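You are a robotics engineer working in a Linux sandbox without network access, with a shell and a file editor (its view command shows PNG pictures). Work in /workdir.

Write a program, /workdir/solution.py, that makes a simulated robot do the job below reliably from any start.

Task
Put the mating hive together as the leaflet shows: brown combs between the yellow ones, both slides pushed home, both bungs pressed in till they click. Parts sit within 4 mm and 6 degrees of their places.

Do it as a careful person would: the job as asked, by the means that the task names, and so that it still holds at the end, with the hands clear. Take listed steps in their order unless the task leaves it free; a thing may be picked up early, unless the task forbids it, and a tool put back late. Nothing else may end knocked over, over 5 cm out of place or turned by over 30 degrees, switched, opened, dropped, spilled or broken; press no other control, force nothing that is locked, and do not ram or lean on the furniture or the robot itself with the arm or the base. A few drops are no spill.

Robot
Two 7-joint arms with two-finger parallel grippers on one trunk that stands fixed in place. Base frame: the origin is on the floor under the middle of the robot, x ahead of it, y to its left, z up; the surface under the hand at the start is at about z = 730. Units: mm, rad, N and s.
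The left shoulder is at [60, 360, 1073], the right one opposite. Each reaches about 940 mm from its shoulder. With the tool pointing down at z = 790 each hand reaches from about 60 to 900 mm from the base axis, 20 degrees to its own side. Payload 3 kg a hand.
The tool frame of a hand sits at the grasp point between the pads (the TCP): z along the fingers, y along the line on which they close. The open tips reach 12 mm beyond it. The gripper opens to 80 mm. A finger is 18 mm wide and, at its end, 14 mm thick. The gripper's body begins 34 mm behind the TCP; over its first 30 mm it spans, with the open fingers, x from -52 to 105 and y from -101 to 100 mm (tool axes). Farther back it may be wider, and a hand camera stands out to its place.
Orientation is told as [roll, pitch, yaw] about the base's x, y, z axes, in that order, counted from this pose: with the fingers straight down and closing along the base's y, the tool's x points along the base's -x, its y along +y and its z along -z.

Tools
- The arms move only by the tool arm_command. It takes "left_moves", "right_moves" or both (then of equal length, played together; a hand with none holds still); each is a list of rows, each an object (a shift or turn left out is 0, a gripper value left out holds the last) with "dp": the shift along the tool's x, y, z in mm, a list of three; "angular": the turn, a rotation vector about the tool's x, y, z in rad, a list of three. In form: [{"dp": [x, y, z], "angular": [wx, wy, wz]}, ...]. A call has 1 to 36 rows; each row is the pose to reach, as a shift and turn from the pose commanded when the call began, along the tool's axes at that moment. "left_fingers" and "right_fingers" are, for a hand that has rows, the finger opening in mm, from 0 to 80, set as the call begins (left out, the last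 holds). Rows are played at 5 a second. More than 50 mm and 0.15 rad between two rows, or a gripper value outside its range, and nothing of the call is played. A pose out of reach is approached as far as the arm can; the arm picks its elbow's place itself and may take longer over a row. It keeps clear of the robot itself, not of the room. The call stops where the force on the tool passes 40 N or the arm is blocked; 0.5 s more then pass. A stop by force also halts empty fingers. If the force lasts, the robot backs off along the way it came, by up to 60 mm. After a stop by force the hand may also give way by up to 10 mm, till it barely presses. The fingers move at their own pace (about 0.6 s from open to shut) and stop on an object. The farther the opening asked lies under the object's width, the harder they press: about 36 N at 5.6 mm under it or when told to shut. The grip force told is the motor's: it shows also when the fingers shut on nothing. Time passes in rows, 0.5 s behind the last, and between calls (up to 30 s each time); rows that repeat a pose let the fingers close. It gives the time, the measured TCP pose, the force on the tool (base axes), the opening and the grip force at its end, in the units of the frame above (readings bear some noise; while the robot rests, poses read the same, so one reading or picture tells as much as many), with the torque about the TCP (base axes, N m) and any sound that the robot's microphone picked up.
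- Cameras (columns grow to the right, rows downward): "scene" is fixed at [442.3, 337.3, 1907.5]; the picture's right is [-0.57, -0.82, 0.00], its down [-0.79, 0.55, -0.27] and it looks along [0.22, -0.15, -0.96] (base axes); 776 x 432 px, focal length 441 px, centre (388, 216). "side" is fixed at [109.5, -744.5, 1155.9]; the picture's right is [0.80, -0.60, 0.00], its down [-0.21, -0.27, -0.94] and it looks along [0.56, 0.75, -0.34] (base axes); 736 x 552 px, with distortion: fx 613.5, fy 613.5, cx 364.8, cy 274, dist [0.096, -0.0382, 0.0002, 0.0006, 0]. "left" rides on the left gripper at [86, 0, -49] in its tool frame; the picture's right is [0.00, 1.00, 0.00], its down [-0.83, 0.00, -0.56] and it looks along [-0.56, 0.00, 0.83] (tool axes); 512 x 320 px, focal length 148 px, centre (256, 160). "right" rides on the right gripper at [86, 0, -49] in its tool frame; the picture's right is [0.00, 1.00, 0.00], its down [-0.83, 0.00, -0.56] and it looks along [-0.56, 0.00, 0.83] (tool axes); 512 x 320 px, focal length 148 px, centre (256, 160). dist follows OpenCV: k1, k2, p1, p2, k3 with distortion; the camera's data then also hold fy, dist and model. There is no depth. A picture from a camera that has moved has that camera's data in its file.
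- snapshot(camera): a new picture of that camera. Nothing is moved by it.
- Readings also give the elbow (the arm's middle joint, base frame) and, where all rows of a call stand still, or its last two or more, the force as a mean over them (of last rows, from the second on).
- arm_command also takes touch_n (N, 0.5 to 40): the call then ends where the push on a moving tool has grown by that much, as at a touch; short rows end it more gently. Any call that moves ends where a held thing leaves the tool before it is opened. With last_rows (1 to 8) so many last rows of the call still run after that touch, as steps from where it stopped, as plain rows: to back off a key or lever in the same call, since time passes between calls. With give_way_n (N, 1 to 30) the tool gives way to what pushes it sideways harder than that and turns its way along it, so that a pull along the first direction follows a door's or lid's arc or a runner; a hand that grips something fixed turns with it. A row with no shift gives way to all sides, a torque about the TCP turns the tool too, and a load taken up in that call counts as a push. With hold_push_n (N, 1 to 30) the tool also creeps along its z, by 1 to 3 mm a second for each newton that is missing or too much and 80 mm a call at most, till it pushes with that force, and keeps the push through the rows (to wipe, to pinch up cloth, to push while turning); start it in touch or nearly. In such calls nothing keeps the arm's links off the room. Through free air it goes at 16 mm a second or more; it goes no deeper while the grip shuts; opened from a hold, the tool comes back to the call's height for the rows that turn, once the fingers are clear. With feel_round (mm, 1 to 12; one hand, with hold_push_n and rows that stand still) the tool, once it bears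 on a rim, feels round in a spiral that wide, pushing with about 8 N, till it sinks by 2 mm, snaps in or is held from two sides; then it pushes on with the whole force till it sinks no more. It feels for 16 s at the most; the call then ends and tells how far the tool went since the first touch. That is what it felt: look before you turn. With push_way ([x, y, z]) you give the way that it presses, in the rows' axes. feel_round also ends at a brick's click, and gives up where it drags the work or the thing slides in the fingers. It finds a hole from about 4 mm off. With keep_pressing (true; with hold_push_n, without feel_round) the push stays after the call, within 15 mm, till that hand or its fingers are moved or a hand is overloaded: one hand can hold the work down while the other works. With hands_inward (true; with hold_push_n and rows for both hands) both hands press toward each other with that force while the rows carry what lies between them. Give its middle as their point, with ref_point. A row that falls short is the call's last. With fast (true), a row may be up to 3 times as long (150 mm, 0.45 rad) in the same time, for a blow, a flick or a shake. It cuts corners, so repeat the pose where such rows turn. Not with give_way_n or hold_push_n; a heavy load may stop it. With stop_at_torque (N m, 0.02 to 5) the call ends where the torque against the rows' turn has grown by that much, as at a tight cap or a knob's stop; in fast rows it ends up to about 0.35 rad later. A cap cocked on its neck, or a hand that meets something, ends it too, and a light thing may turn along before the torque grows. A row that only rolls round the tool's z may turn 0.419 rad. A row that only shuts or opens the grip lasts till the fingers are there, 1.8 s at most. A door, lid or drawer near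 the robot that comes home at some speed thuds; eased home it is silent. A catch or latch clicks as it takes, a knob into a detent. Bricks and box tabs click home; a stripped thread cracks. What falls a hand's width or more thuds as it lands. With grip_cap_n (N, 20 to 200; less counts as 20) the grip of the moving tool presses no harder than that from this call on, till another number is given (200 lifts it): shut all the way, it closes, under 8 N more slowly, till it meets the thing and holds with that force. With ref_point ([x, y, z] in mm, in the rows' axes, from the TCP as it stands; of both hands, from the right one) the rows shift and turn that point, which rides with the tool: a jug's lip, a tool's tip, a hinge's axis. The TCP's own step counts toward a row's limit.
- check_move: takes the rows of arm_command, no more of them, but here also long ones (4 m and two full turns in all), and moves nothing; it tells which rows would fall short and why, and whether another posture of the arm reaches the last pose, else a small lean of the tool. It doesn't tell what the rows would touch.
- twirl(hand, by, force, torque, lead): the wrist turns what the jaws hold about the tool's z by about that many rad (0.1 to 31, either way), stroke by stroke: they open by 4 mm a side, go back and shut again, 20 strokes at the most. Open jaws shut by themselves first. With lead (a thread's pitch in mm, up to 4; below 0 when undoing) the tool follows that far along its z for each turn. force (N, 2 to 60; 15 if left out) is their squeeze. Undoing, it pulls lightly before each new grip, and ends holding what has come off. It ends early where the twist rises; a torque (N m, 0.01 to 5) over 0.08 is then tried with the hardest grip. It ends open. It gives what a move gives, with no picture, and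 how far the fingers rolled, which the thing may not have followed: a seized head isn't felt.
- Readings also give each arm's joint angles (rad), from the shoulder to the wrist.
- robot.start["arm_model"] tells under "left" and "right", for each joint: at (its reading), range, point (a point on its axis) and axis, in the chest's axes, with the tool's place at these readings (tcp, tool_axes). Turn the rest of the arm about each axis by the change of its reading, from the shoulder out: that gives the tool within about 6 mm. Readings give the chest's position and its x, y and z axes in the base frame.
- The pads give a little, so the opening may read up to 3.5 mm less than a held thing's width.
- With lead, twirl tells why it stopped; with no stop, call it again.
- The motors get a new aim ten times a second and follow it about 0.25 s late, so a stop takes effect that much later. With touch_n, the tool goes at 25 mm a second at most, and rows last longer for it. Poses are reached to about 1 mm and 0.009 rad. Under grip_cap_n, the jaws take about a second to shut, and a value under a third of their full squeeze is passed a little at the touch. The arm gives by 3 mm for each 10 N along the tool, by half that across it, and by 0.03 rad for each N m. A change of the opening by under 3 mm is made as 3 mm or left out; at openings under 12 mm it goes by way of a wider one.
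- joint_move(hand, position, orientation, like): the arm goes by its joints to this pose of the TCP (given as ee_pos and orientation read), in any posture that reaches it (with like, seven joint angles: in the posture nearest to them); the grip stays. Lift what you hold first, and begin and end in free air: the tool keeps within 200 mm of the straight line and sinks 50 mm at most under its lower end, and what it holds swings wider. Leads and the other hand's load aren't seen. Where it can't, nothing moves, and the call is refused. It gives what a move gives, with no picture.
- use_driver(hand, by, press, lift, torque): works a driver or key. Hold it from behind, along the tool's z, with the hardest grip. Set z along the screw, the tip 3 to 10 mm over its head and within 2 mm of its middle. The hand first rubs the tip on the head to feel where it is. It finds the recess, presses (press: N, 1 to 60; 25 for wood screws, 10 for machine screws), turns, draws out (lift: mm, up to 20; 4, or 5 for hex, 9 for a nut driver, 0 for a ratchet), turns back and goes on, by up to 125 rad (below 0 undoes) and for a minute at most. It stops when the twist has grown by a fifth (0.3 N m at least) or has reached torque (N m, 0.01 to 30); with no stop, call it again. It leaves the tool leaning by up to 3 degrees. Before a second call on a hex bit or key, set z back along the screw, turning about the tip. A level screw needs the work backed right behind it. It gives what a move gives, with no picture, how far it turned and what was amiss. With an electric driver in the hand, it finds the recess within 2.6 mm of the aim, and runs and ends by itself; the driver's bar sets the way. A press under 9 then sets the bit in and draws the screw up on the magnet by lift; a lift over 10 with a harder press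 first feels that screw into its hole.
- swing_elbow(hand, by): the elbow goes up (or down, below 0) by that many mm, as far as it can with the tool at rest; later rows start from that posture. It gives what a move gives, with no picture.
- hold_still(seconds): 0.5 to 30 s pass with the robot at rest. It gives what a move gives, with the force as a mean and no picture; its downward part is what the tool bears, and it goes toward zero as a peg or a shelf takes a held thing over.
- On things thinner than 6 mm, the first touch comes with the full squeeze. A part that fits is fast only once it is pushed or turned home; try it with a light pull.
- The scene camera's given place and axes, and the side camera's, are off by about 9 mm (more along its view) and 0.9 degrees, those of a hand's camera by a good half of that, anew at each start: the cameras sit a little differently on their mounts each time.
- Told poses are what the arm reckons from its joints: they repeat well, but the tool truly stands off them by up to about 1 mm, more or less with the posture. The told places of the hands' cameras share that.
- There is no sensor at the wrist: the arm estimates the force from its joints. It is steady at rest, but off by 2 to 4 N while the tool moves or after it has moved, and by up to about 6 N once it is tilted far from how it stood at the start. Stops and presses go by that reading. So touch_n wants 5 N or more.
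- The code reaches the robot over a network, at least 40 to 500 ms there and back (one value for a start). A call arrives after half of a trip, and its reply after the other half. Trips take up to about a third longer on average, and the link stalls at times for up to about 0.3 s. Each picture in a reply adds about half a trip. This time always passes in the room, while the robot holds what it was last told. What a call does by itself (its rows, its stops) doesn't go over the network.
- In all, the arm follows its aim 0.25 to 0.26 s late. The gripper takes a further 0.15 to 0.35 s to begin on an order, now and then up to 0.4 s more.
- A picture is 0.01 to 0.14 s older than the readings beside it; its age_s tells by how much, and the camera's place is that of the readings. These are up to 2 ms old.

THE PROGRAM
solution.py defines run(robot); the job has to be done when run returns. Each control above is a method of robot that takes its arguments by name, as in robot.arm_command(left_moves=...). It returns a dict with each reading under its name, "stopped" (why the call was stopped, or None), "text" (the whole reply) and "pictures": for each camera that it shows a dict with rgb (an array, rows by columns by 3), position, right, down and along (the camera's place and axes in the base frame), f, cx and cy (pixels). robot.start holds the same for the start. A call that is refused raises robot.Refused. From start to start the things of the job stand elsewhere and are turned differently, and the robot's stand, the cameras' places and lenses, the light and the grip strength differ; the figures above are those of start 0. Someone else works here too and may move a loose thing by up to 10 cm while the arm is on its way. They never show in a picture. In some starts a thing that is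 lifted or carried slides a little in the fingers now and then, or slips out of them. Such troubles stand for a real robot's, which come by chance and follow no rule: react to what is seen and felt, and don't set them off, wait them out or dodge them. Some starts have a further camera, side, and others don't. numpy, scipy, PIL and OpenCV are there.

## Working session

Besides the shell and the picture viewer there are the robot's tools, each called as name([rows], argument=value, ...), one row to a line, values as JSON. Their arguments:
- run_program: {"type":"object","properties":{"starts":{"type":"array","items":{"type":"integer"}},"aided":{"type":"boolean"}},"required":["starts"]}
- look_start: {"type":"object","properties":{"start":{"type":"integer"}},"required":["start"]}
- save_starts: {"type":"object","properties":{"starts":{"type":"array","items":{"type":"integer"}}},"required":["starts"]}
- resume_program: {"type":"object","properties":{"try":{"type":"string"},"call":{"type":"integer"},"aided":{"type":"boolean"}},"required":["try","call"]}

Start 0 reads:
clock: 0.0
left_ee_pos: [527.1, 193.5, 1088.7]
left_orientation: [-0.002, 0.002, 0.0]
left_wrist_force: [0.0, 0.0, 0.0]
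left_torque: [0.0, 0.0, 0.0]
left_opening: 80.1
left_gripper_force: 0.1
left_joint angles: [0.253, -0.168, 0.086, 2.213, 0.017, 1.096, 0.328]
left_elbow: [86.1, 345.9, 1398.0]
right_ee_pos: [665.8, -180.1, 1082.2]
right_orientation: [0.002, 0.0, 0.002]
right_wrist_force: [0.0, 0.0, 0.0]
right_torque: [0.0, 0.0, 0.0]
right_opening: 80.1
right_gripper_force: 0.1
right_joint angles: [0.22, 0.248, 0.077, 1.716, -0.019, 1.18, 0.3]
right_elbow: [212.2, -320.1, 1359.1]
chest position: [-0.1, -0.2, 1072.9]
chest axes: [[1.0, 0.0, 0.0], [0.0, 1.0, 0.0], [0.0, 0.0, 1.0]]
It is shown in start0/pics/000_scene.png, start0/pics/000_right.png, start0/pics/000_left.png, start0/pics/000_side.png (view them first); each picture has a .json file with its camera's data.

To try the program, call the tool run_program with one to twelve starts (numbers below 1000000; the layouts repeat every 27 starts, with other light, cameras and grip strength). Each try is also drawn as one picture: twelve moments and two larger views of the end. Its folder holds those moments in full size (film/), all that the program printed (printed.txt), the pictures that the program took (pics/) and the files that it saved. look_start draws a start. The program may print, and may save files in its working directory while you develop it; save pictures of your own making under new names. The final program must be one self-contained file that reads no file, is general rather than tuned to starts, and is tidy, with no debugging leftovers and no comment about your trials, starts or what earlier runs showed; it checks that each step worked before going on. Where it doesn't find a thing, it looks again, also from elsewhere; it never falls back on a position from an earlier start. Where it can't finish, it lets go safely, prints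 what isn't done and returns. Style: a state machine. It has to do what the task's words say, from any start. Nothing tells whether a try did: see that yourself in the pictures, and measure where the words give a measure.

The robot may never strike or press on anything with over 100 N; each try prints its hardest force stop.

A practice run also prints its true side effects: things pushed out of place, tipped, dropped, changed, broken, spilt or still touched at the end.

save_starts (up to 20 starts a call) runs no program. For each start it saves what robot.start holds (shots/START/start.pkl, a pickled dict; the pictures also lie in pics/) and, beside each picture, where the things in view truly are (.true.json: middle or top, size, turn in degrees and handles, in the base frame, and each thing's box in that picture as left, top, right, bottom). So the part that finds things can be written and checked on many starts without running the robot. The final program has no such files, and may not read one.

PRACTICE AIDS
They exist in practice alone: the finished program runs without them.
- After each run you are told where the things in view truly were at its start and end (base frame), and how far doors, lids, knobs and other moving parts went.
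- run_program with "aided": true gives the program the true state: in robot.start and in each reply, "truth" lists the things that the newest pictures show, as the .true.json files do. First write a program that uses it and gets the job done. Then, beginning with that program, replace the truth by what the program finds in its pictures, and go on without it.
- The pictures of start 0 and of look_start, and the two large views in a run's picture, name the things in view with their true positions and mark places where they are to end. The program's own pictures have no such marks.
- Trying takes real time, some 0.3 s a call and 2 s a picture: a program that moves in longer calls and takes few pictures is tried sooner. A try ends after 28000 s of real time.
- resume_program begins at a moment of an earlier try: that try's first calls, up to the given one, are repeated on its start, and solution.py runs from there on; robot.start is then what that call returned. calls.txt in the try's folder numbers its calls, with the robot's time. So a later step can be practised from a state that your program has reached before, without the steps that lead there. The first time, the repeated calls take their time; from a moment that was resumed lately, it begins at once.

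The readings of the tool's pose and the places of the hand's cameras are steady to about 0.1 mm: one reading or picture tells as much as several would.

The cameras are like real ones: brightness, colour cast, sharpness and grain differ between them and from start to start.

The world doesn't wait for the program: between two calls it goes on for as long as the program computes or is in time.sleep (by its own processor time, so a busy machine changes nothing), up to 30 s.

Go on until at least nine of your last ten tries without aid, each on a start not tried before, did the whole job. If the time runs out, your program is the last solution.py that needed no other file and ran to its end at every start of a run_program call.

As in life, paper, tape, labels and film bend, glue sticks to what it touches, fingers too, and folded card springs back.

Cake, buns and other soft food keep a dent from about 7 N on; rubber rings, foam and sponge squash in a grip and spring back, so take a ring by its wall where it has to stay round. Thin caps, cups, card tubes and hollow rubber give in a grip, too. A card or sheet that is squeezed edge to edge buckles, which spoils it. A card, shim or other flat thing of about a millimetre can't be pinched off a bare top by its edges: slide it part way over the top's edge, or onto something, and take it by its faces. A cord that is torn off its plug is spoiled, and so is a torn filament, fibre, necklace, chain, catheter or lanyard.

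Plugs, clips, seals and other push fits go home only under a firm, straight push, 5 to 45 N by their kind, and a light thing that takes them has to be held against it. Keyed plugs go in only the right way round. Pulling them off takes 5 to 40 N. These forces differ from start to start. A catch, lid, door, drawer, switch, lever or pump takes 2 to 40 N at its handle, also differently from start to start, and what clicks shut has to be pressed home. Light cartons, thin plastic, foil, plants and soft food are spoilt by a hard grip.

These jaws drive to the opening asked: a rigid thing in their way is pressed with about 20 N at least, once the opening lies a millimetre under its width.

```bash
cd /workdir && ls -laR . | head -50 && for f in start0/pics/*.json; do echo $f; cat $f; echo; done; nproc; free -g; python3 -V
```

```text
.:
total 16
drwxr-xr-x  4 agent agent 4096 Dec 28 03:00 .
drwxr-xr-x 22 root  root  4096 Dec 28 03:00 ..
drwxr-xr-x  2 agent agent 4096 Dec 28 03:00 pics
drwxr-xr-x  3 agent agent 4096 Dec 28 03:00 start0

./pics:
total 8
drwxr-xr-x 2 agent agent 4096 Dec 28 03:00 .
drwxr-xr-x 4 agent agent 4096 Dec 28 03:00 ..

./start0:
total 12
drwxr-xr-x 3 agent agent 4096 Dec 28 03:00 .
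drwxr-xr-x 4 agent agent 4096 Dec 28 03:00 ..
drwxr-xr-x 2 agent agent 4096 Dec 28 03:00 pics

./start0/pics:
total 1552
drwxr-xr-x 2 agent agent   4096 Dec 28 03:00 .
drwxr-xr-x 3 agent agent   4096 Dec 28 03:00 ..
-rw-r--r-- 1 agent agent    194 Jan  1  1970 000_left.json
-rw-r--r-- 1 agent agent 239973 Jan  1  1970 000_left.png
-rw-r--r-- 1 agent agent    194 Jan  1  1970 000_right.json
-rw-r--r-- 1 agent agent 278166 Jan  1  1970 000_right.png
-rw-r--r-- 1 agent agent    195 Jan  1  1970 000_scene.json
-rw-r--r-- 1 agent agent 537705 Jan  1  1970 000_scene.png
-rw-r--r-- 1 agent agent    274 Jan  1  1970 000_side.json
-rw-r--r-- 1 agent agent 502774 Jan  1  1970 000_side.png
start0/pics/000_left.json
{"position": [441.5, 193.6, 1138.3], "right": [0.0007, 1.0, -0.0012], "down": [0.8288, 0.0001, 0.5596], "along": [0.5596, -0.0014, -0.8288], "f": 148.0, "cx": 256.0, "cy": 160.0, "age_s": 0.017}
start0/pics/000_right.json
{"position": [579.5, -179.7, 1131.5], "right": [-0.0014, 1.0, 0.0013], "down": [0.8274, 0.0004, 0.5617], "along": [0.5617, 0.0019, -0.8274], "f": 148.0, "cx": 256.0, "cy": 160.0, "age_s": 0.024}
start0/pics/000_scene.json
{"position": [442.3, 337.3, 1907.5], "right": [-0.5713, -0.8207, 0.0], "down": [-0.7901, 0.55, -0.2706], "along": [0.2221, -0.1546, -0.9627], "f": 440.8, "cx": 388.0, "cy": 216.0, "age_s": 0.063}
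start0/pics/000_side.json
{"position": [109.5, -744.5, 1155.9], "right": [0.7994, -0.6008, 0.0], "down": [-0.2064, -0.2746, -0.9392], "along": [0.5643, 0.7507, -0.3435], "f": 613.5, "cx": 364.8, "cy": 274.0, "fy": 613.5, "dist": [0.096, -0.0382, 0.0002, 0.0006, 0], "model": "radial", "age_s": 0.106}
2
               total        used        free      shared  buff/cache   available
Mem:               3           0           3           0           0           3
Swap:              0           0           0
Python 3.13.15
```

View /workdir/start0/pics/000_scene.png

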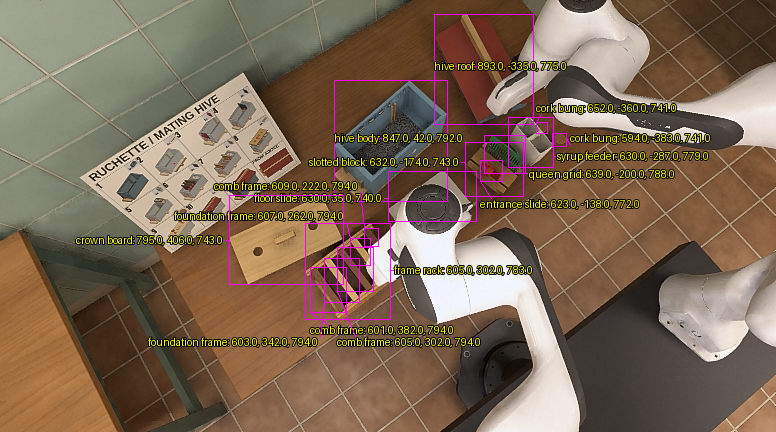

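View /workdir/start0/pics/000_side.png

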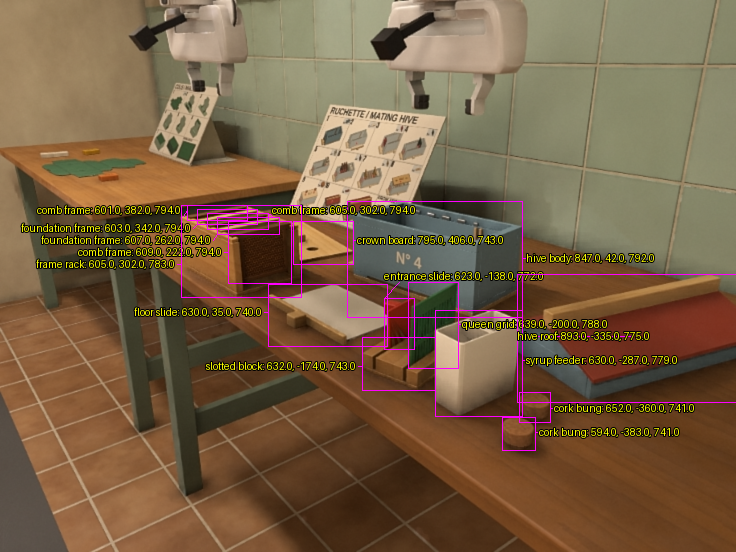

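View /workdir/start0/pics/000_left.png

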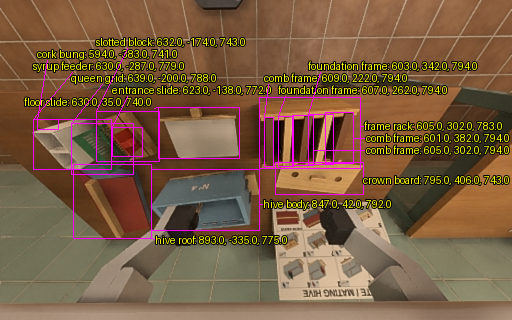

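View /workdir/start0/pics/000_right.png

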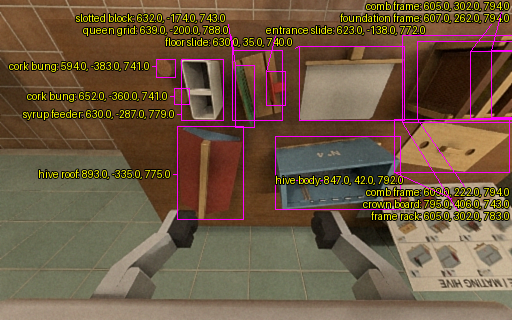

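save_starts(starts=[0,1,2,3,4,5,6,7,8,9,10,11,12,13,14,15,16,17,18,19])

```text
shots/0: start.pkl, pics/000_scene.true.json, pics/000_right.true.json, pics/000_left.true.json, pics/000_side.true.json
shots/1: start.pkl, pics/000_scene.true.json, pics/000_right.true.json, pics/000_left.true.json, pics/000_side.true.json
shots/2: start.pkl, pics/000_scene.true.json, pics/000_right.true.json, pics/000_left.true.json, pics/000_side.true.json
shots/3: start.pkl, pics/000_scene.true.json, pics/000_right.true.json, pics/000_left.true.json, pics/000_side.true.json
shots/4: start.pkl, pics/000_scene.true.json, pics/000_right.true.json, pics/000_left.true.json, pics/000_side.true.json
shots/5: start.pkl, pics/000_scene.true.json, pics/000_right.true.json, pics/000_left.true.json, pics/000_side.true.json
shots/6: start.pkl, pics/000_scene.true.json, pics/000_right.true.json, pics/000_left.true.json, pics/000_side.true.json
shots/7: start.pkl, pics/000_scene.true.json, pics/000_right.true.json, pics/000_left.true.json, pics/000_side.true.json
shots/8: start.pkl, pics/000_scene.true.json, pics/000_right.true.json, pics/000_left.true.json, pics/000_side.true.json
shots/9: start.pkl, pics/000_scene.true.json, pics/000_right.true.json, pics/000_left.true.json, pics/000_side.true.json
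shots/10: start.pkl, pics/000_scene.true.json, pics/000_right.true.json, pics/000_left.true.json, pics/000_side.true.json
shots/11: start.pkl, pics/000_scene.true.json, pics/000_right.true.json, pics/000_left.true.json, pics/000_side.true.json
shots/12: start.pkl, pics/000_scene.true.json, pics/000_right.true.json, pics/000_left.true.json, pics/000_side.true.json
shots/13: start.pkl, pics/000_scene.true.json, pics/000_right.true.json, pics/000_left.true.json, pics/000_side.true.json
shots/14: start.pkl, pics/000_scene.true.json, pics/000_right.true.json, pics/000_left.true.json, pics/000_side.true.json
shots/15: start.pkl, pics/000_scene.true.json, pics/000_right.true.json, pics/000_left.true.json, pics/000_side.true.json
shots/16: start.pkl, pics/000_scene.true.json, pics/000_right.true.json, pics/000_left.true.json, pics/000_side.true.json
shots/17: start.pkl, pics/000_scene.true.json, pics/000_right.true.json, pics/000_left.true.json, pics/000_side.true.json
shots/18: start.pkl, pics/000_scene.true.json, pics/000_right.true.json, pics/000_left.true.json, pics/000_side.true.json
shots/19: start.pkl, pics/000_scene.true.json, pics/000_right.true.json, pics/000_left.true.json, pics/000_side.true.json
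```

```bash
cd /workdir && ls -R shots/0 shots/1; cat shots/0/pics/000_scene.true.json; echo; python3 -c "
import pickle
s=pickle.load(open('shots/0/start.pkl','rb'))
for k,v in s.items():
    if k=='pictures':
        for c,p in v.items(): print(c,{a:(b if a!='rgb' else b.shape) for a,b in p.items()})
    else: print(k,v)
"; pip list 2>/dev/null
```

```text
shots/0:
pics
start.pkl

shots/0/pics:
000_left.json
000_left.png
000_left.true.json
000_right.json
000_right.png
000_right.true.json
000_scene.json
000_scene.png
000_scene.true.json
000_side.json
000_side.png
000_side.true.json

shots/1:
pics
start.pkl

shots/1/pics:
000_left.json
000_left.png
000_left.true.json
000_right.json
000_right.png
000_right.true.json
000_scene.json
000_scene.png
000_scene.true.json
000_side.json
000_side.png
000_side.true.json
{"time_s": 0.0, "things": [{"name": "hive body", "centre": [847.0, 42.0, 792.0], "size": [308.0, 138.0, 125.0], "yaw": -81.0, "tilt": 0, "foot_top_z": [730.0, 855.0], "box": [334, 80, 447, 201]}, {"name": "floor slide", "centre": [630.0, 35.0, 740.0], "size": [212.0, 159.0, 20.0], "yaw": -88.0, "tilt": 0, "foot_top_z": [730.0, 750.0], "box": [388, 171, 476, 221]}, {"name": "entrance slide", "centre": [623.0, -138.0, 772.0], "size": [26.0, 60.0, 74.0], "yaw": -76.0, "tilt": 3, "foot_top_z": [735.0, 810.0], "box": [480, 160, 502, 181]}, {"name": "queen grid", "centre": [639.0, -200.0, 788.0], "size": [4.0, 108.0, 104.0], "yaw": -76.0, "tilt": 2, "foot_top_z": [736.0, 840.0], "box": [484, 135, 525, 173]}, {"name": "syrup feeder", "centre": [630.0, -287.0, 779.0], "size": [48.0, 104.0, 98.0], "yaw": -91.0, "tilt": 0, "foot_top_z": [730.0, 828.0], "box": [508, 117, 553, 167]}, {"name": "foundation frame", "centre": [607.0, 262.0, 794.0], "size": [16.0, 122.0, 92.0], "yaw":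 -87.0, "tilt": 0, "foot_top_z": [748.0, 840.0], "box": [350, 238, 370, 265]}, {"name": "comb frame", "centre": [601.0, 382.0, 794.0], "size": [16.0, 122.0, 92.0], "yaw": -87.0, "tilt": 0, "foot_top_z": [748.0, 840.0], "box": [310, 267, 346, 312]}, {"name": "comb frame", "centre": [605.0, 302.0, 794.0], "size": [16.0, 122.0, 92.0], "yaw": -87.0, "tilt": 0, "foot_top_z": [748.0, 840.0], "box": [337, 247, 373, 291]}, {"name": "comb frame", "centre": [609.0, 222.0, 794.0], "size": [16.0, 122.0, 92.0], "yaw": -87.0, "tilt": 0, "foot_top_z": [748.0, 840.0], "box": [364, 228, 378, 246]}, {"name": "foundation frame", "centre": [603.0, 342.0, 794.0], "size": [16.0, 122.0, 92.0], "yaw": -87.0, "tilt": 0, "foot_top_z": [748.0, 840.0], "box": [324, 258, 359, 302]}, {"name": "crown board", "centre": [795.0, 406.0, 743.0], "size": [272.0, 138.0, 26.0], "yaw": -99.0, "tilt": 0, "foot_top_z": [730.0, 756.0], "box": [229, 195, 343, 284]}, {"name": "hive roof", "centre": [893.0, -335.0, 775.0], "size": [304.0, 176.0, 90.0], "yaw": -13.0, "tilt": 0, "foot_top_z": [730.0, 820.0], "box": [434, 14, 533, 124]}, {"name": "cork bung", "centre": [594.0, -383.0, 741.0], "size": [34.0, 34.0, 23.0], "yaw": -19.0, "tilt": 0, "foot_top_z": [730.0, 753.0], "box": [552, 133, 566, 146]}, {"name": "cork bung", "centre": [652.0, -360.0, 741.0], "size": [34.0, 34.0, 23.0], "yaw": -16.0, "tilt": 0, "foot_top_z": [730.0, 753.0], "box": [536, 122, 547, 133]}, {"name": "slotted block", "centre": [632.0, -174.0, 743.0], "size": [90.0, 130.0, 26.0], "yaw": -76.0, "tilt": 0, "foot_top_z": [730.0, 756.0], "box": [465, 142, 523, 196]}, {"name": "frame rack", "centre": [605.0, 302.0, 783.0], "size": [200.0, 138.0, 107.0], "yaw": -87.0, "tilt": 0, "foot_top_z": [730.0, 837.0], "box": [305, 223, 390, 319]}]}
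stopped None
text clock: 0.0
left_ee_pos: [527.1, 193.5, 1088.7]
left_orientation: [-0.002, 0.002, 0.0]
left_wrist_force: [0.0, 0.0, 0.0]
left_torque: [0.0, 0.0, 0.0]
left_opening: 80.1
left_gripper_force: 0.1
left_joint angles: [0.253, -0.168, 0.086, 2.213, 0.017, 1.096, 0.328]
left_elbow: [86.1, 345.9, 1398.0]
right_ee_pos: [665.8, -180.1, 1082.2]
right_orientation: [0.002, 0.0, 0.002]
right_wrist_force: [0.0, 0.0, 0.0]
right_torque: [0.0, 0.0, 0.0]
right_opening: 80.1
right_gripper_force: 0.1
right_joint angles: [0.22, 0.248, 0.077, 1.716, -0.019, 1.18, 0.3]
right_elbow: [212.2, -320.1, 1359.1]
chest position: [-0.1, -0.2, 1072.9]
chest axes: [[1.0, 0.0, 0.0], [0.0, 1.0, 0.0], [0.0, 0.0, 1.0]]
clock 0.0
left_ee_pos [527.1, 193.5, 1088.7]
left_orientation [-0.002, 0.002, 0.0]
left_wrist_force [0.0, 0.0, 0.0]
left_torque [0.0, 0.0, 0.0]
left_opening 80.1
left_gripper_force 0.1
left_joint angles [0.253, -0.168, 0.086, 2.213, 0.017, 1.096, 0.328]
left_elbow [86.1, 345.9, 1398.0]
right_ee_pos [665.8, -180.1, 1082.2]
right_orientation [0.002, 0.0, 0.002]
right_wrist_force [0.0, 0.0, 0.0]
right_torque [0.0, 0.0, 0.0]
right_opening 80.1
right_gripper_force 0.1
right_joint angles [0.22, 0.248, 0.077, 1.716, -0.019, 1.18, 0.3]
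right_elbow [212.2, -320.1, 1359.1]
chest position [-0.1, -0.2, 1072.9]
chest axes [[1.0, 0.0, 0.0], [0.0, 1.0, 0.0], [0.0, 0.0, 1.0]]
scene {'position': array([ 442.3,  337.3, 1907.5]), 'right': array([-0.5713, -0.8207,  0.    ]), 'down': array([-0.7901,  0.55  , -0.2706]), 'along': array([ 0.2221, -0.1546, -0.9627]), 'f': 440.8, 'cx': 388.0, 'cy': 216.0, 'age_s': 0.063, 'rgb': (432, 776, 3)}
right {'position': array([ 579.5, -179.7, 1131.5]), 'right': array([-0.0014,  1.    ,  0.0013]), 'down': array([8.274e-01, 4.000e-04, 5.617e-01]), 'along': array([ 0.5617,  0.0019, -0.8274]), 'f': 148.0, 'cx': 256.0, 'cy': 160.0, 'age_s': 0.024, 'rgb': (320, 512, 3)}
left {'position': array([ 441.5,  193.6, 1138.3]), 'right': array([ 7.0e-04,  1.0e+00, -1.2e-03]), 'down': array([8.288e-01, 1.000e-04, 5.596e-01]), 'along': array([ 0.5596, -0.0014, -0.8288]), 'f': 148.0, 'cx': 256.0, 'cy': 160.0, 'age_s': 0.017, 'rgb': (320, 512, 3)}
side {'position': array([ 109.5, -744.5, 1155.9]), 'right': array([ 0.7994, -0.6008,  0.    ]), 'down': array([-0.2064, -0.2746, -0.9392]), 'along': array([ 0.5643,  0.7507, -0.3435]), 'f': 613.5, 'cx': 364.8, 'cy': 274.0, 'fy': 613.5, 'dist': array([ 0.096 , -0.0382,  0.0002,  0.0006,  0.    ]), 'model': 'radial', 'age_s': 0.106, 'rgb': (552, 736, 3)}
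arm_model {'left': {'at': [0.25237, -0.16755, 0.08535, 2.2136, 0.01798, 1.09624, 0.32777], 'range': [[-2.86234, 2.86234], [-1.72788, 1.72788], [-2.86234, 2.86234], [0.10472, 3.03687], [-2.86234, 2.86234], [-0.57596, 3.12414], [-3.64774, 2.07694]], 'point': [[60.0, 360.0, 0.0], [60.0, 360.0, 0.0], [9.0, 373.1, 311.6], [85.7, 346.1, 325.3], [444.1, 222.3, 222.7], [444.1, 222.3, 222.7], [527.2, 193.8, 115.6]], 'axis': [[0.0, 0.0, -1.0], [0.2496, 0.9683, 0.0], [0.1614, -0.0416, -0.986], [0.3301, 0.9438, 0.0142], [-0.8412, 0.2873, 0.4581], [0.3224, 0.9466, -0.0018], [0.0019, 0.0013, 1.0]], 'slides': [False, False, False, False, False, False, False], 'tcp': [527.0, 193.7, 15.6], 'tool_axes': [[-1.0, 0.0004, 0.0019], [0.0004, 1.0, -0.0013], [-0.0019, -0.0013, -1.0]]}, 'right': {'at': [0.21991, 0.24749, 0.07627, 1.71496, -0.0192, 1.17932, 0.29967], 'range': [[-2.86234, 2.86234], [-1.72788, 1.72788], [-2.86234, 2.86234], [0.10472, 3.03687], [-2.86234, 2.86234], [-0.57596, 3.12414], [-3.64774, 2.07694]], 'point': [[60.0, -360.0, 0.0], [60.0, -360.0, 0.0], [135.5, -343.1, 306.4], [212.0, -319.6, 286.2], [581.5, -206.4, 216.2], [581.5, -206.4, 216.2], [665.6, -180.1, 109.3]], 'axis': [[0.0, 0.0, 1.0], [-0.2181, 0.9759, 0.0], [0.239, 0.0534, 0.9696], [-0.2897, 0.9569, 0.0187], [0.8829, 0.2747, -0.3809], [-0.2967, 0.955, 0.0009], [0.0004, 0.001, -1.0]], 'slides': [False, False, False, False, False, False, False], 'tcp': [665.6, -180.0, 9.3], 'tool_axes': [[-1.0, -0.0015, -0.0004], [-0.0015, 1.0, 0.001], [0.0004, 0.001, -1.0]]}}
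```

save_starts(starts=[20,21,22,23,24,25,26,27,28,29])

```text
shots/20: start.pkl, pics/000_scene.true.json, pics/000_right.true.json, pics/000_left.true.json, pics/000_side.true.json
shots/21: start.pkl, pics/000_scene.true.json, pics/000_right.true.json, pics/000_left.true.json, pics/000_side.true.json
shots/22: start.pkl, pics/000_scene.true.json, pics/000_right.true.json, pics/000_left.true.json, pics/000_side.true.json
shots/23: start.pkl, pics/000_scene.true.json, pics/000_right.true.json, pics/000_left.true.json, pics/000_side.true.json
shots/24: start.pkl, pics/000_scene.true.json, pics/000_right.true.json, pics/000_left.true.json, pics/000_side.true.json
shots/25: start.pkl, pics/000_scene.true.json, pics/000_right.true.json, pics/000_left.true.json, pics/000_side.true.json
shots/26: start.pkl, pics/000_scene.true.json, pics/000_right.true.json, pics/000_left.true.json, pics/000_side.true.json
shots/27: start.pkl, pics/000_scene.true.json, pics/000_right.true.json, pics/000_left.true.json, pics/000_side.true.json
shots/28: start.pkl, pics/000_scene.true.json, pics/000_right.true.json, pics/000_left.true.json, pics/000_side.true.json
shots/29: start.pkl, pics/000_scene.true.json, pics/000_right.true.json, pics/000_left.true.json, pics/000_side.true.json
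```

```bash
cd /workdir && mkdir -p tools v && cat > tools/summ.py <<'EOF'
import json,glob,pickle,sys
for s in range(30):
    T={}
    for f in sorted(glob.glob(f'shots/{s}/pics/*.true.json')):
        for t in json.load(open(f))['things']:
            T[(t['name'],tuple(t['centre']))]=t
    st=pickle.load(open(f'shots/{s}/start.pkl','rb'))
    print('==',s,list(st['pictures']),st['left_ee_pos'],st['right_ee_pos'],st['chest position'], st['pictures']['scene']['position'], st['pictures']['scene']['f'],st['pictures']['left']['f'],st['pictures']['right']['f'])
    for k in sorted(T):
        t=T[k]; print('   %-17s'%t['name'],t['centre'],t['size'],t['yaw'],t['tilt'])
EOF
python3 tools/summ.py > v/summ.txt; head -110 v/summ.txt; grep == v/summ.txt; python3 -c "import numpy,scipy,cv2,PIL;print(numpy.__version__,scipy.__version__,cv2.__version__,PIL.__version__)"; python3 -c "import matplotlib" ; python3 -c "import torch"; which gcc g++ cc
```

```text
== 0 ['scene', 'right', 'left', 'side'] [527.1, 193.5, 1088.7] [665.8, -180.1, 1082.2] [-0.1, -0.2, 1072.9] [ 442.3  337.3 1907.5] 440.8 148.0 148.0
   comb frame        [601.0, 382.0, 794.0] [16.0, 122.0, 92.0] -87.0 0
   comb frame        [605.0, 302.0, 794.0] [16.0, 122.0, 92.0] -87.0 0
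   comb frame        [609.0, 222.0, 794.0] [16.0, 122.0, 92.0] -87.0 0
   cork bung         [594.0, -383.0, 741.0] [34.0, 34.0, 23.0] -19.0 0
   cork bung         [652.0, -360.0, 741.0] [34.0, 34.0, 23.0] -16.0 0
   crown board       [795.0, 406.0, 743.0] [272.0, 138.0, 26.0] -99.0 0
   entrance slide    [623.0, -138.0, 772.0] [26.0, 60.0, 74.0] -76.0 3
   floor slide       [630.0, 35.0, 740.0] [212.0, 159.0, 20.0] -88.0 0
   foundation frame  [603.0, 342.0, 794.0] [16.0, 122.0, 92.0] -87.0 0
   foundation frame  [607.0, 262.0, 794.0] [16.0, 122.0, 92.0] -87.0 0
   frame rack        [605.0, 302.0, 783.0] [200.0, 138.0, 107.0] -87.0 0
   hive body         [847.0, 42.0, 792.0] [308.0, 138.0, 125.0] -81.0 0
   hive roof         [893.0, -335.0, 775.0] [304.0, 176.0, 90.0] -13.0 0
   queen grid        [639.0, -200.0, 788.0] [4.0, 108.0, 104.0] -76.0 2
   slotted block     [632.0, -174.0, 743.0] [90.0, 130.0, 26.0] -76.0 0
   syrup feeder      [630.0, -287.0, 779.0] [48.0, 104.0, 98.0] -91.0 0
== 1 ['scene', 'right', 'left', 'side'] [554.0, 339.8, 1105.9] [594.0, -214.4, 1022.5] [-0.0, -0.0, 1073.0] [ 783.   -12.7 1952.3] 330.5 148.0 148.0
   comb frame        [604.0, 241.0, 794.0] [16.0, 122.0, 92.0] -108.0 0
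   comb frame        [629.0, 317.0, 794.0] [16.0, 122.0, 92.0] -108.0 0
   comb frame        [653.0, 393.0, 794.0] [16.0, 122.0, 92.0] -108.0 0
   cork bung         [608.0, -336.0, 741.0] [34.0, 34.0, 23.0] -30.0 0
   cork bung         [677.0, -400.0, 741.0] [34.0, 34.0, 23.0] -118.0 0
   crown board       [835.0, 433.0, 743.0] [272.0, 138.0, 26.0] -92.0 0
   entrance slide    [624.0, -95.0, 772.0] [26.0, 60.0, 74.0] -79.0 3
   floor slide       [629.0, 70.0, 740.0] [212.0, 159.0, 20.0] -86.0 0
   foundation frame  [616.0, 279.0, 794.0] [16.0, 122.0, 92.0] -108.0 0
   foundation frame  [641.0, 355.0, 794.0] [16.0, 122.0, 92.0] -108.0 0
   frame rack        [629.0, 317.0, 783.0] [200.0, 138.0, 107.0] -108.0 0
   hive body         [897.0, -13.0, 792.0] [308.0, 138.0, 125.0] -164.0 0
   hive roof         [840.0, -311.0, 775.0] [304.0, 176.0, 90.0] 102.0 0
   queen grid        [636.0, -158.0, 788.0] [4.0, 108.0, 104.0] -79.0 2
   slotted block     [631.0, -132.0, 743.0] [90.0, 130.0, 26.0] -79.0 0
   syrup feeder      [651.0, -257.0, 779.0] [48.0, 104.0, 98.0] -102.0 0
== 2 ['scene', 'right', 'left', 'side'] [489.8, 243.8, 1081.0] [572.5, -177.1, 1060.0] [0.0, -0.1, 1073.1] [ 797.   361.9 1916.9] 365.5 148.0 148.0
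   comb frame        [630.0, 256.0, 794.0] [16.0, 122.0, 92.0] -92.0 0
   comb frame        [633.0, 336.0, 794.0] [16.0, 122.0, 92.0] -92.0 0
   comb frame        [637.0, 416.0, 794.0] [16.0, 122.0, 92.0] -92.0 0
   cork bung         [606.0, -467.0, 741.0] [34.0, 34.0, 23.0] 104.0 0
   cork bung         [692.0, -422.0, 741.0] [34.0, 34.0, 23.0] 18.0 0
   crown board       [816.0, 449.0, 743.0] [272.0, 138.0, 26.0] 84.0 0
   entrance slide    [644.0, -182.0, 772.0] [26.0, 60.0, 74.0] -93.0 3
   floor slide       [625.0, 61.0, 740.0] [212.0, 159.0, 20.0] 90.0 0
   foundation frame  [632.0, 296.0, 794.0] [16.0, 122.0, 92.0] -92.0 0
   foundation frame  [635.0, 376.0, 794.0] [16.0, 122.0, 92.0] -92.0 0
   frame rack        [633.0, 336.0, 783.0] [200.0, 138.0, 107.0] -92.0 0
   hive body         [830.0, 67.0, 792.0] [308.0, 138.0, 125.0] 83.0 0
   hive roof         [922.0, -360.0, 775.0] [304.0, 176.0, 90.0] -155.0 0
   queen grid        [641.0, -246.0, 788.0] [4.0, 108.0, 104.0] -93.0 2
   slotted block     [642.0, -219.0, 743.0] [90.0, 130.0, 26.0] -93.0 0
   syrup feeder      [617.0, -323.0, 779.0] [48.0, 104.0, 98.0] -75.0 0
== 3 ['scene', 'right', 'left', 'side'] [574.2, 285.8, 1117.7] [658.3, -210.8, 1044.1] [-0.1, 0.0, 1073.1] [ 992.1  -43.  1983.7] 568.6 148.0 148.0
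   comb frame        [636.0, 378.0, 794.0] [16.0, 122.0, 92.0] -89.0 0
   comb frame        [637.0, 298.0, 794.0] [16.0, 122.0, 92.0] -89.0 0
   comb frame        [638.0, 218.0, 794.0] [16.0, 122.0, 92.0] -89.0 0
   cork bung         [556.0, -365.0, 741.0] [34.0, 34.0, 23.0] -7.0 0
   cork bung         [624.0, -335.0, 741.0] [34.0, 34.0, 23.0] 63.0 0
   crown board       [818.0, 366.0, 743.0] [272.0, 138.0, 26.0] -91.0 0
   entrance slide    [623.0, -206.0, 751.0] [26.0, 60.0, 74.0] 83.0 42
   floor slide       [646.0, 17.0, 740.0] [212.0, 159.0, 20.0] -84.0 0
   foundation frame  [636.0, 338.0, 794.0] [16.0, 122.0, 92.0] -89.0 0
   foundation frame  [637.0, 258.0, 794.0] [16.0, 122.0, 92.0] -89.0 0
   frame rack        [637.0, 298.0, 783.0] [200.0, 138.0, 107.0] -89.0 0
   hive body         [832.0, 29.0, 792.0] [308.0, 138.0, 125.0] 86.0 0
   hive roof         [893.0, -363.0, 775.0] [304.0, 176.0, 90.0] 115.0 0
   queen grid        [597.0, -272.0, 788.0] [4.0, 108.0, 104.0] -93.0 2
   slotted block     [599.0, -245.0, 743.0] [90.0, 130.0, 26.0] -93.0 0
   syrup feeder      [669.0, -558.0, 779.0] [48.0, 104.0, 98.0] -104.0 0
== 4 ['scene', 'right', 'left', 'side'] [476.3, 342.4, 1098.8] [562.6, -121.5, 1042.8] [-0.3, 0.2, 1073.0] [ 642.9 -190.9 1970.4] 365.5 148.0 148.0
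   comb frame        [645.0, 306.0, 794.0] [16.0, 122.0, 92.0] -92.0 0
   comb frame        [647.0, 386.0, 794.0] [16.0, 122.0, 92.0] -92.0 0
   comb frame        [649.0, 466.0, 794.0] [16.0, 122.0, 92.0] -92.0 0
   cork bung         [574.0, -318.0, 741.0] [34.0, 34.0, 23.0] 35.0 0
   cork bung         [682.0, -337.0, 741.0] [34.0, 34.0, 23.0] -8.0 0
   crown board       [840.0, 470.0, 743.0] [272.0, 138.0, 26.0] -94.0 0
   entrance slide    [631.0, -127.0, 772.0] [26.0, 60.0, 74.0] -98.0 3
   floor slide       [634.0, 66.0, 740.0] [212.0, 159.0, 20.0] -87.0 0
   foundation frame  [646.0, 346.0, 794.0] [16.0, 122.0, 92.0] -92.0 0
   foundation frame  [648.0, 426.0, 794.0] [16.0, 122.0, 92.0] -92.0 0
   frame rack        [647.0, 386.0, 783.0] [200.0, 138.0, 107.0] -92.0 0
   hive body         [828.0, 88.0, 792.0] [308.0, 138.0, 125.0] -98.0 0
   hive roof         [852.0, -343.0, 775.0] [304.0, 176.0, 90.0] -93.0 0
   queen grid        [622.0, -190.0, 788.0] [4.0, 108.0, 104.0] -98.0 2
   slotted block     [626.0, -164.0, 743.0] [90.0, 130.0, 26.0] -98.0 0
   syrup feeder      [671.0, -263.0, 779.0] [48.0, 104.0, 98.0] -83.0 0
== 5 ['scene', 'right', 'left', 'side'] [554.9, 154.3, 1013.8] [604.7, -307.7, 1060.8] [0.3, 0.2, 1073.2] [ 955.3   56.7 1970.1] 403.5 148.0 148.0
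   comb frame        [624.0, 94.0, 794.0] [16.0, 122.0, 92.0] -95.0 0
   comb frame        [630.0, 174.0, 794.0] [16.0, 122.0, 92.0] -95.0 0
   comb frame        [636.0, 253.0, 794.0] [16.0, 122.0, 92.0] -95.0 0
   cork bung         [593.0, -545.0, 741.0] [34.0, 34.0, 23.0] -61.0 0
   cork bung         [667.0, -539.0, 741.0] [34.0, 34.0, 23.0] 155.0 0
   crown board       [799.0, 248.0, 743.0] [272.0, 138.0, 26.0] -92.0 0
   entrance slide    [619.0, -269.0, 772.0] [26.0, 60.0, 74.0] -105.0 3
   floor slide       [637.0, -101.0, 740.0] [212.0, 159.0, 20.0] -81.0 0
   foundation frame  [627.0, 134.0, 794.0] [16.0, 122.0, 92.0] -95.0 0
   foundation frame  [633.0, 213.0, 794.0] [16.0, 122.0, 92.0] -95.0 0
   frame rack        [630.0, 174.0, 783.0] [200.0, 138.0, 107.0] -95.0 0
   hive body         [924.0, -158.0, 792.0] [308.0, 138.0, 125.0] 26.0 0
   hive roof         [865.0, -484.0, 775.0] [304.0, 176.0, 90.0] -69.0 0
   queen grid        [603.0, -331.0, 788.0] [4.0, 108.0, 104.0] -105.0 2
   slotted block     [609.0, -306.0, 743.0] [90.0, 130.0, 26.0] -105.0 0
   syrup feeder      [644.0, -429.0, 779.0] [48.0, 104.0, 98.0] -88.0 0
== 6 ['scene', 'right', 'left', 'side'] [570.9, 311.7, 1018.5] [601.9, -249.9, 1052.1] [0.1, 0.1, 1073.0] [ 916.    23.  1911.7] 529.2 148.0 148.0
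   comb frame        [598.0, 406.0, 794.0] [16.0, 122.0, 92.0] -84.0 0
   comb frame        [606.0, 327.0, 794.0] [16.0, 122.0, 92.0] -84.0 0
   comb frame        [614.0, 247.0, 794.0] [16.0, 122.0, 92.0] -84.0 0
   cork bung         [582.0, -381.0, 741.0] [34.0, 34.0, 23.0] 66.0 0
   cork bung         [658.0, -485.0, 741.0] [34.0, 34.0, 23.0] -32.0 0
   crown board       [788.0, 348.0, 743.0] [272.0, 138.0, 26.0] -91.0 0
   entrance slide    [620.0, -163.0, 772.0] [26.0, 60.0, 74.0] -73.0 3
== 0 ['scene', 'right', 'left', 'side'] [527.1, 193.5, 1088.7] [665.8, -180.1, 1082.2] [-0.1, -0.2, 1072.9] [ 442.3  337.3 1907.5] 440.8 148.0 148.0
== 1 ['scene', 'right', 'left', 'side'] [554.0, 339.8, 1105.9] [594.0, -214.4, 1022.5] [-0.0, -0.0, 1073.0] [ 783.   -12.7 1952.3] 330.5 148.0 148.0
== 2 ['scene', 'right', 'left', 'side'] [489.8, 243.8, 1081.0] [572.5, -177.1, 1060.0] [0.0, -0.1, 1073.1] [ 797.   361.9 1916.9] 365.5 148.0 148.0
== 3 ['scene', 'right', 'left', 'side'] [574.2, 285.8, 1117.7] [658.3, -210.8, 1044.1] [-0.1, 0.0, 1073.1] [ 992.1  -43.  1983.7] 568.6 148.0 148.0
== 4 ['scene', 'right', 'left', 'side'] [476.3, 342.4, 1098.8] [562.6, -121.5, 1042.8] [-0.3, 0.2, 1073.0] [ 642.9 -190.9 1970.4] 365.5 148.0 148.0
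== 5 ['scene', 'right', 'left', 'side'] [554.9, 154.3, 1013.8] [604.7, -307.7, 1060.8] [0.3, 0.2, 1073.2] [ 955.3   56.7 1970.1] 403.5 148.0 148.0
== 6 ['scene', 'right', 'left', 'side'] [570.9, 311.7, 1018.5] [601.9, -249.9, 1052.1] [0.1, 0.1, 1073.0] [ 916.    23.  1911.7] 529.2 148.0 148.0
== 7 ['scene', 'right', 'left', 'side'] [597.8, 360.2, 1016.5] [599.2, -193.8, 1011.6] [-0.2, -0.0, 1072.9] [ 987.5  128.5 1941. ] 590.1 148.0 148.0
== 8 ['scene', 'right', 'left', 'side'] [603.0, 174.4, 1114.1] [495.3, -203.0, 1041.2] [-0.1, -0.0, 1073.2] [ 405.5 -237.5 1956.5] 414.3 148.0 148.0
== 9 ['scene', 'right', 'left', 'side'] [494.1, 159.7, 1039.5] [610.3, -304.3, 1102.0] [0.0, 0.0, 1073.0] [ 876.9 -260.  1897.2] 398.7 148.0 148.0
== 10 ['scene', 'right', 'left', 'side'] [477.7, 259.6, 1043.2] [568.8, -147.6, 1021.1] [0.1, -0.1, 1072.9] [ 882.4   29.8 1951.6] 390.6 148.0 148.0
== 11 ['scene', 'right', 'left', 'side'] [544.5, 296.5, 1015.2] [639.0, -241.1, 1065.6] [-0.0, 0.0, 1073.0] [1084.3  165.2 1901.9] 593.5 148.0 148.0
== 12 ['scene', 'right', 'left', 'side'] [509.5, 180.4, 1081.2] [580.3, -291.3, 1016.9] [0.1, 0.2, 1073.0] [ 856.4 -366.4 1949.9] 362.9 148.0 148.0
== 13 ['scene', 'right', 'left', 'side'] [520.6, 354.7, 1108.0] [573.1, -166.3, 1055.5] [0.2, -0.1, 1073.0] [ 760.9  441.3 1863.3] 388.5 148.0 148.0
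== 14 ['scene', 'right', 'left', 'side'] [588.4, 369.4, 1031.9] [565.9, -128.2, 1024.9] [0.2, -0.1, 1072.9] [ 936.8  -11.8 1953.6] 490.0 148.0 148.0
== 15 ['scene', 'right', 'left', 'side'] [535.5, 190.8, 1102.5] [529.3, -275.0, 1055.1] [-0.2, -0.1, 1073.0] [ 523.9 -333.9 1896.2] 353.6 148.0 148.0
== 16 ['scene', 'right', 'left', 'side'] [542.9, 271.7, 1074.2] [554.2, -232.5, 1073.4] [-0.0, -0.0, 1073.0] [ 786.3  318.8 1914.1] 366.8 148.0 148.0
== 17 ['scene', 'right', 'left', 'side'] [563.7, 239.3, 1056.8] [595.8, -303.5, 1069.4] [-0.0, 0.1, 1072.9] [ 978.6 -282.8 1904.8] 423.4 148.0 148.0
== 18 ['scene', 'right', 'left', 'side'] [610.3, 310.3, 1109.6] [630.6, -283.5, 1025.9] [0.1, 0.0, 1072.9] [1004.6 -127.2 1884.9] 367.0 148.0 148.0
== 19 ['scene', 'right', 'left', 'side'] [571.2, 259.5, 1028.7] [581.0, -253.4, 1061.2] [-0.1, 0.1, 1073.1] [1063.6  393.5 2187.4] 533.3 148.0 148.0
== 20 ['scene', 'right', 'left', 'side'] [605.0, 328.8, 1066.7] [617.2, -311.7, 1083.2] [0.1, -0.2, 1073.1] [ 931.5 -151.8 1949.8] 412.1 148.0 148.0
== 21 ['scene', 'right', 'left', 'side'] [616.9, 262.7, 1075.1] [497.1, -228.5, 1043.1] [0.0, 0.0, 1072.8] [ 899.1 -231.2 1932.4] 410.3 148.0 148.0
== 22 ['scene', 'right', 'left', 'side'] [491.7, 287.5, 1107.2] [630.6, -207.2, 1093.6] [0.0, 0.0, 1073.0] [1019.8   53.9 1927.7] 544.4 148.0 148.0
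== 23 ['scene', 'right', 'left', 'side'] [545.6, 272.5, 1017.9] [664.7, -190.2, 1064.3] [0.2, 0.1, 1073.1] [ 457.1  291.5 1887.1] 420.1 148.0 148.0
== 24 ['scene', 'right', 'left', 'side'] [639.8, 267.2, 1056.2] [599.1, -289.0, 1010.0] [0.0, -0.0, 1072.9] [1053.6  309.1 1940. ] 404.8 148.0 148.0
== 25 ['scene', 'right', 'left', 'side'] [494.5, 205.1, 1115.1] [549.6, -230.5, 1087.7] [-0.0, -0.0, 1073.0] [ 514.2  310.5 1910.9] 416.6 148.0 148.0
== 26 ['scene', 'right', 'left', 'side'] [662.2, 208.3, 1046.2] [480.9, -242.4, 1055.7] [-0.0, -0.1, 1073.1] [ 386.9 -361.6 2192.3] 554.4 148.0 148.0
== 27 ['scene', 'right', 'left', 'side'] [529.7, 259.6, 1061.3] [498.1, -151.9, 1054.9] [0.2, 0.0, 1072.8] [ 885.6   29.2 1958.3] 459.7 148.0 148.0
== 28 ['scene', 'right', 'left', 'side'] [483.6, 207.5, 1117.3] [549.9, -244.0, 1055.8] [-0.1, 0.0, 1073.0] [ 662.3  -65.6 1947.3] 368.7 148.0 148.0
== 29 ['scene', 'right', 'left', 'side'] [482.0, 258.1, 1037.9] [541.6, -216.6, 1119.2] [-0.1, 0.0, 1072.9] [ 959.1  192.4 1934.4] 417.8 148.0 148.0
2.3.5 1.16.1 4.12.0 12.3.0Traceback (most recent call last):
  File "<string>", line 1, in <module>
    import matplotlib
ModuleNotFoundError: No module named 'matplotlib'
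Traceback (most recent call last):
  File "<string>", line 1, in <module>
    import torch
ModuleNotFoundError: No module named 'torch'
which: no gcc in (/usr/local/sbin:/usr/local/bin:/usr/sbin:/usr/bin:/sbin:/bin)
which: no g++ in (/usr/local/sbin:/usr/local/bin:/usr/sbin:/usr/bin:/sbin:/bin)
which: no cc in (/usr/local/sbin:/usr/local/bin:/usr/sbin:/usr/bin:/sbin:/bin)
```

```bash
cd /workdir && python3 -c "
import cv2,pickle
s=pickle.load(open('shots/0/start.pkl','rb'))
im=s['pictures']['scene']['rgb'][:,:,::-1]
cv2.imwrite('v/a.png',cv2.resize(im,None,fx=2,fy=2,interpolation=cv2.INTER_CUBIC))
im=s['pictures']['side']['rgb'][:,:,::-1]
cv2.imwrite('v/b.png',cv2.resize(im[80:470,160:],None,fx=2.6,fy=2.6,interpolation=cv2.INTER_CUBIC))
"
```

```text
(no output)
```

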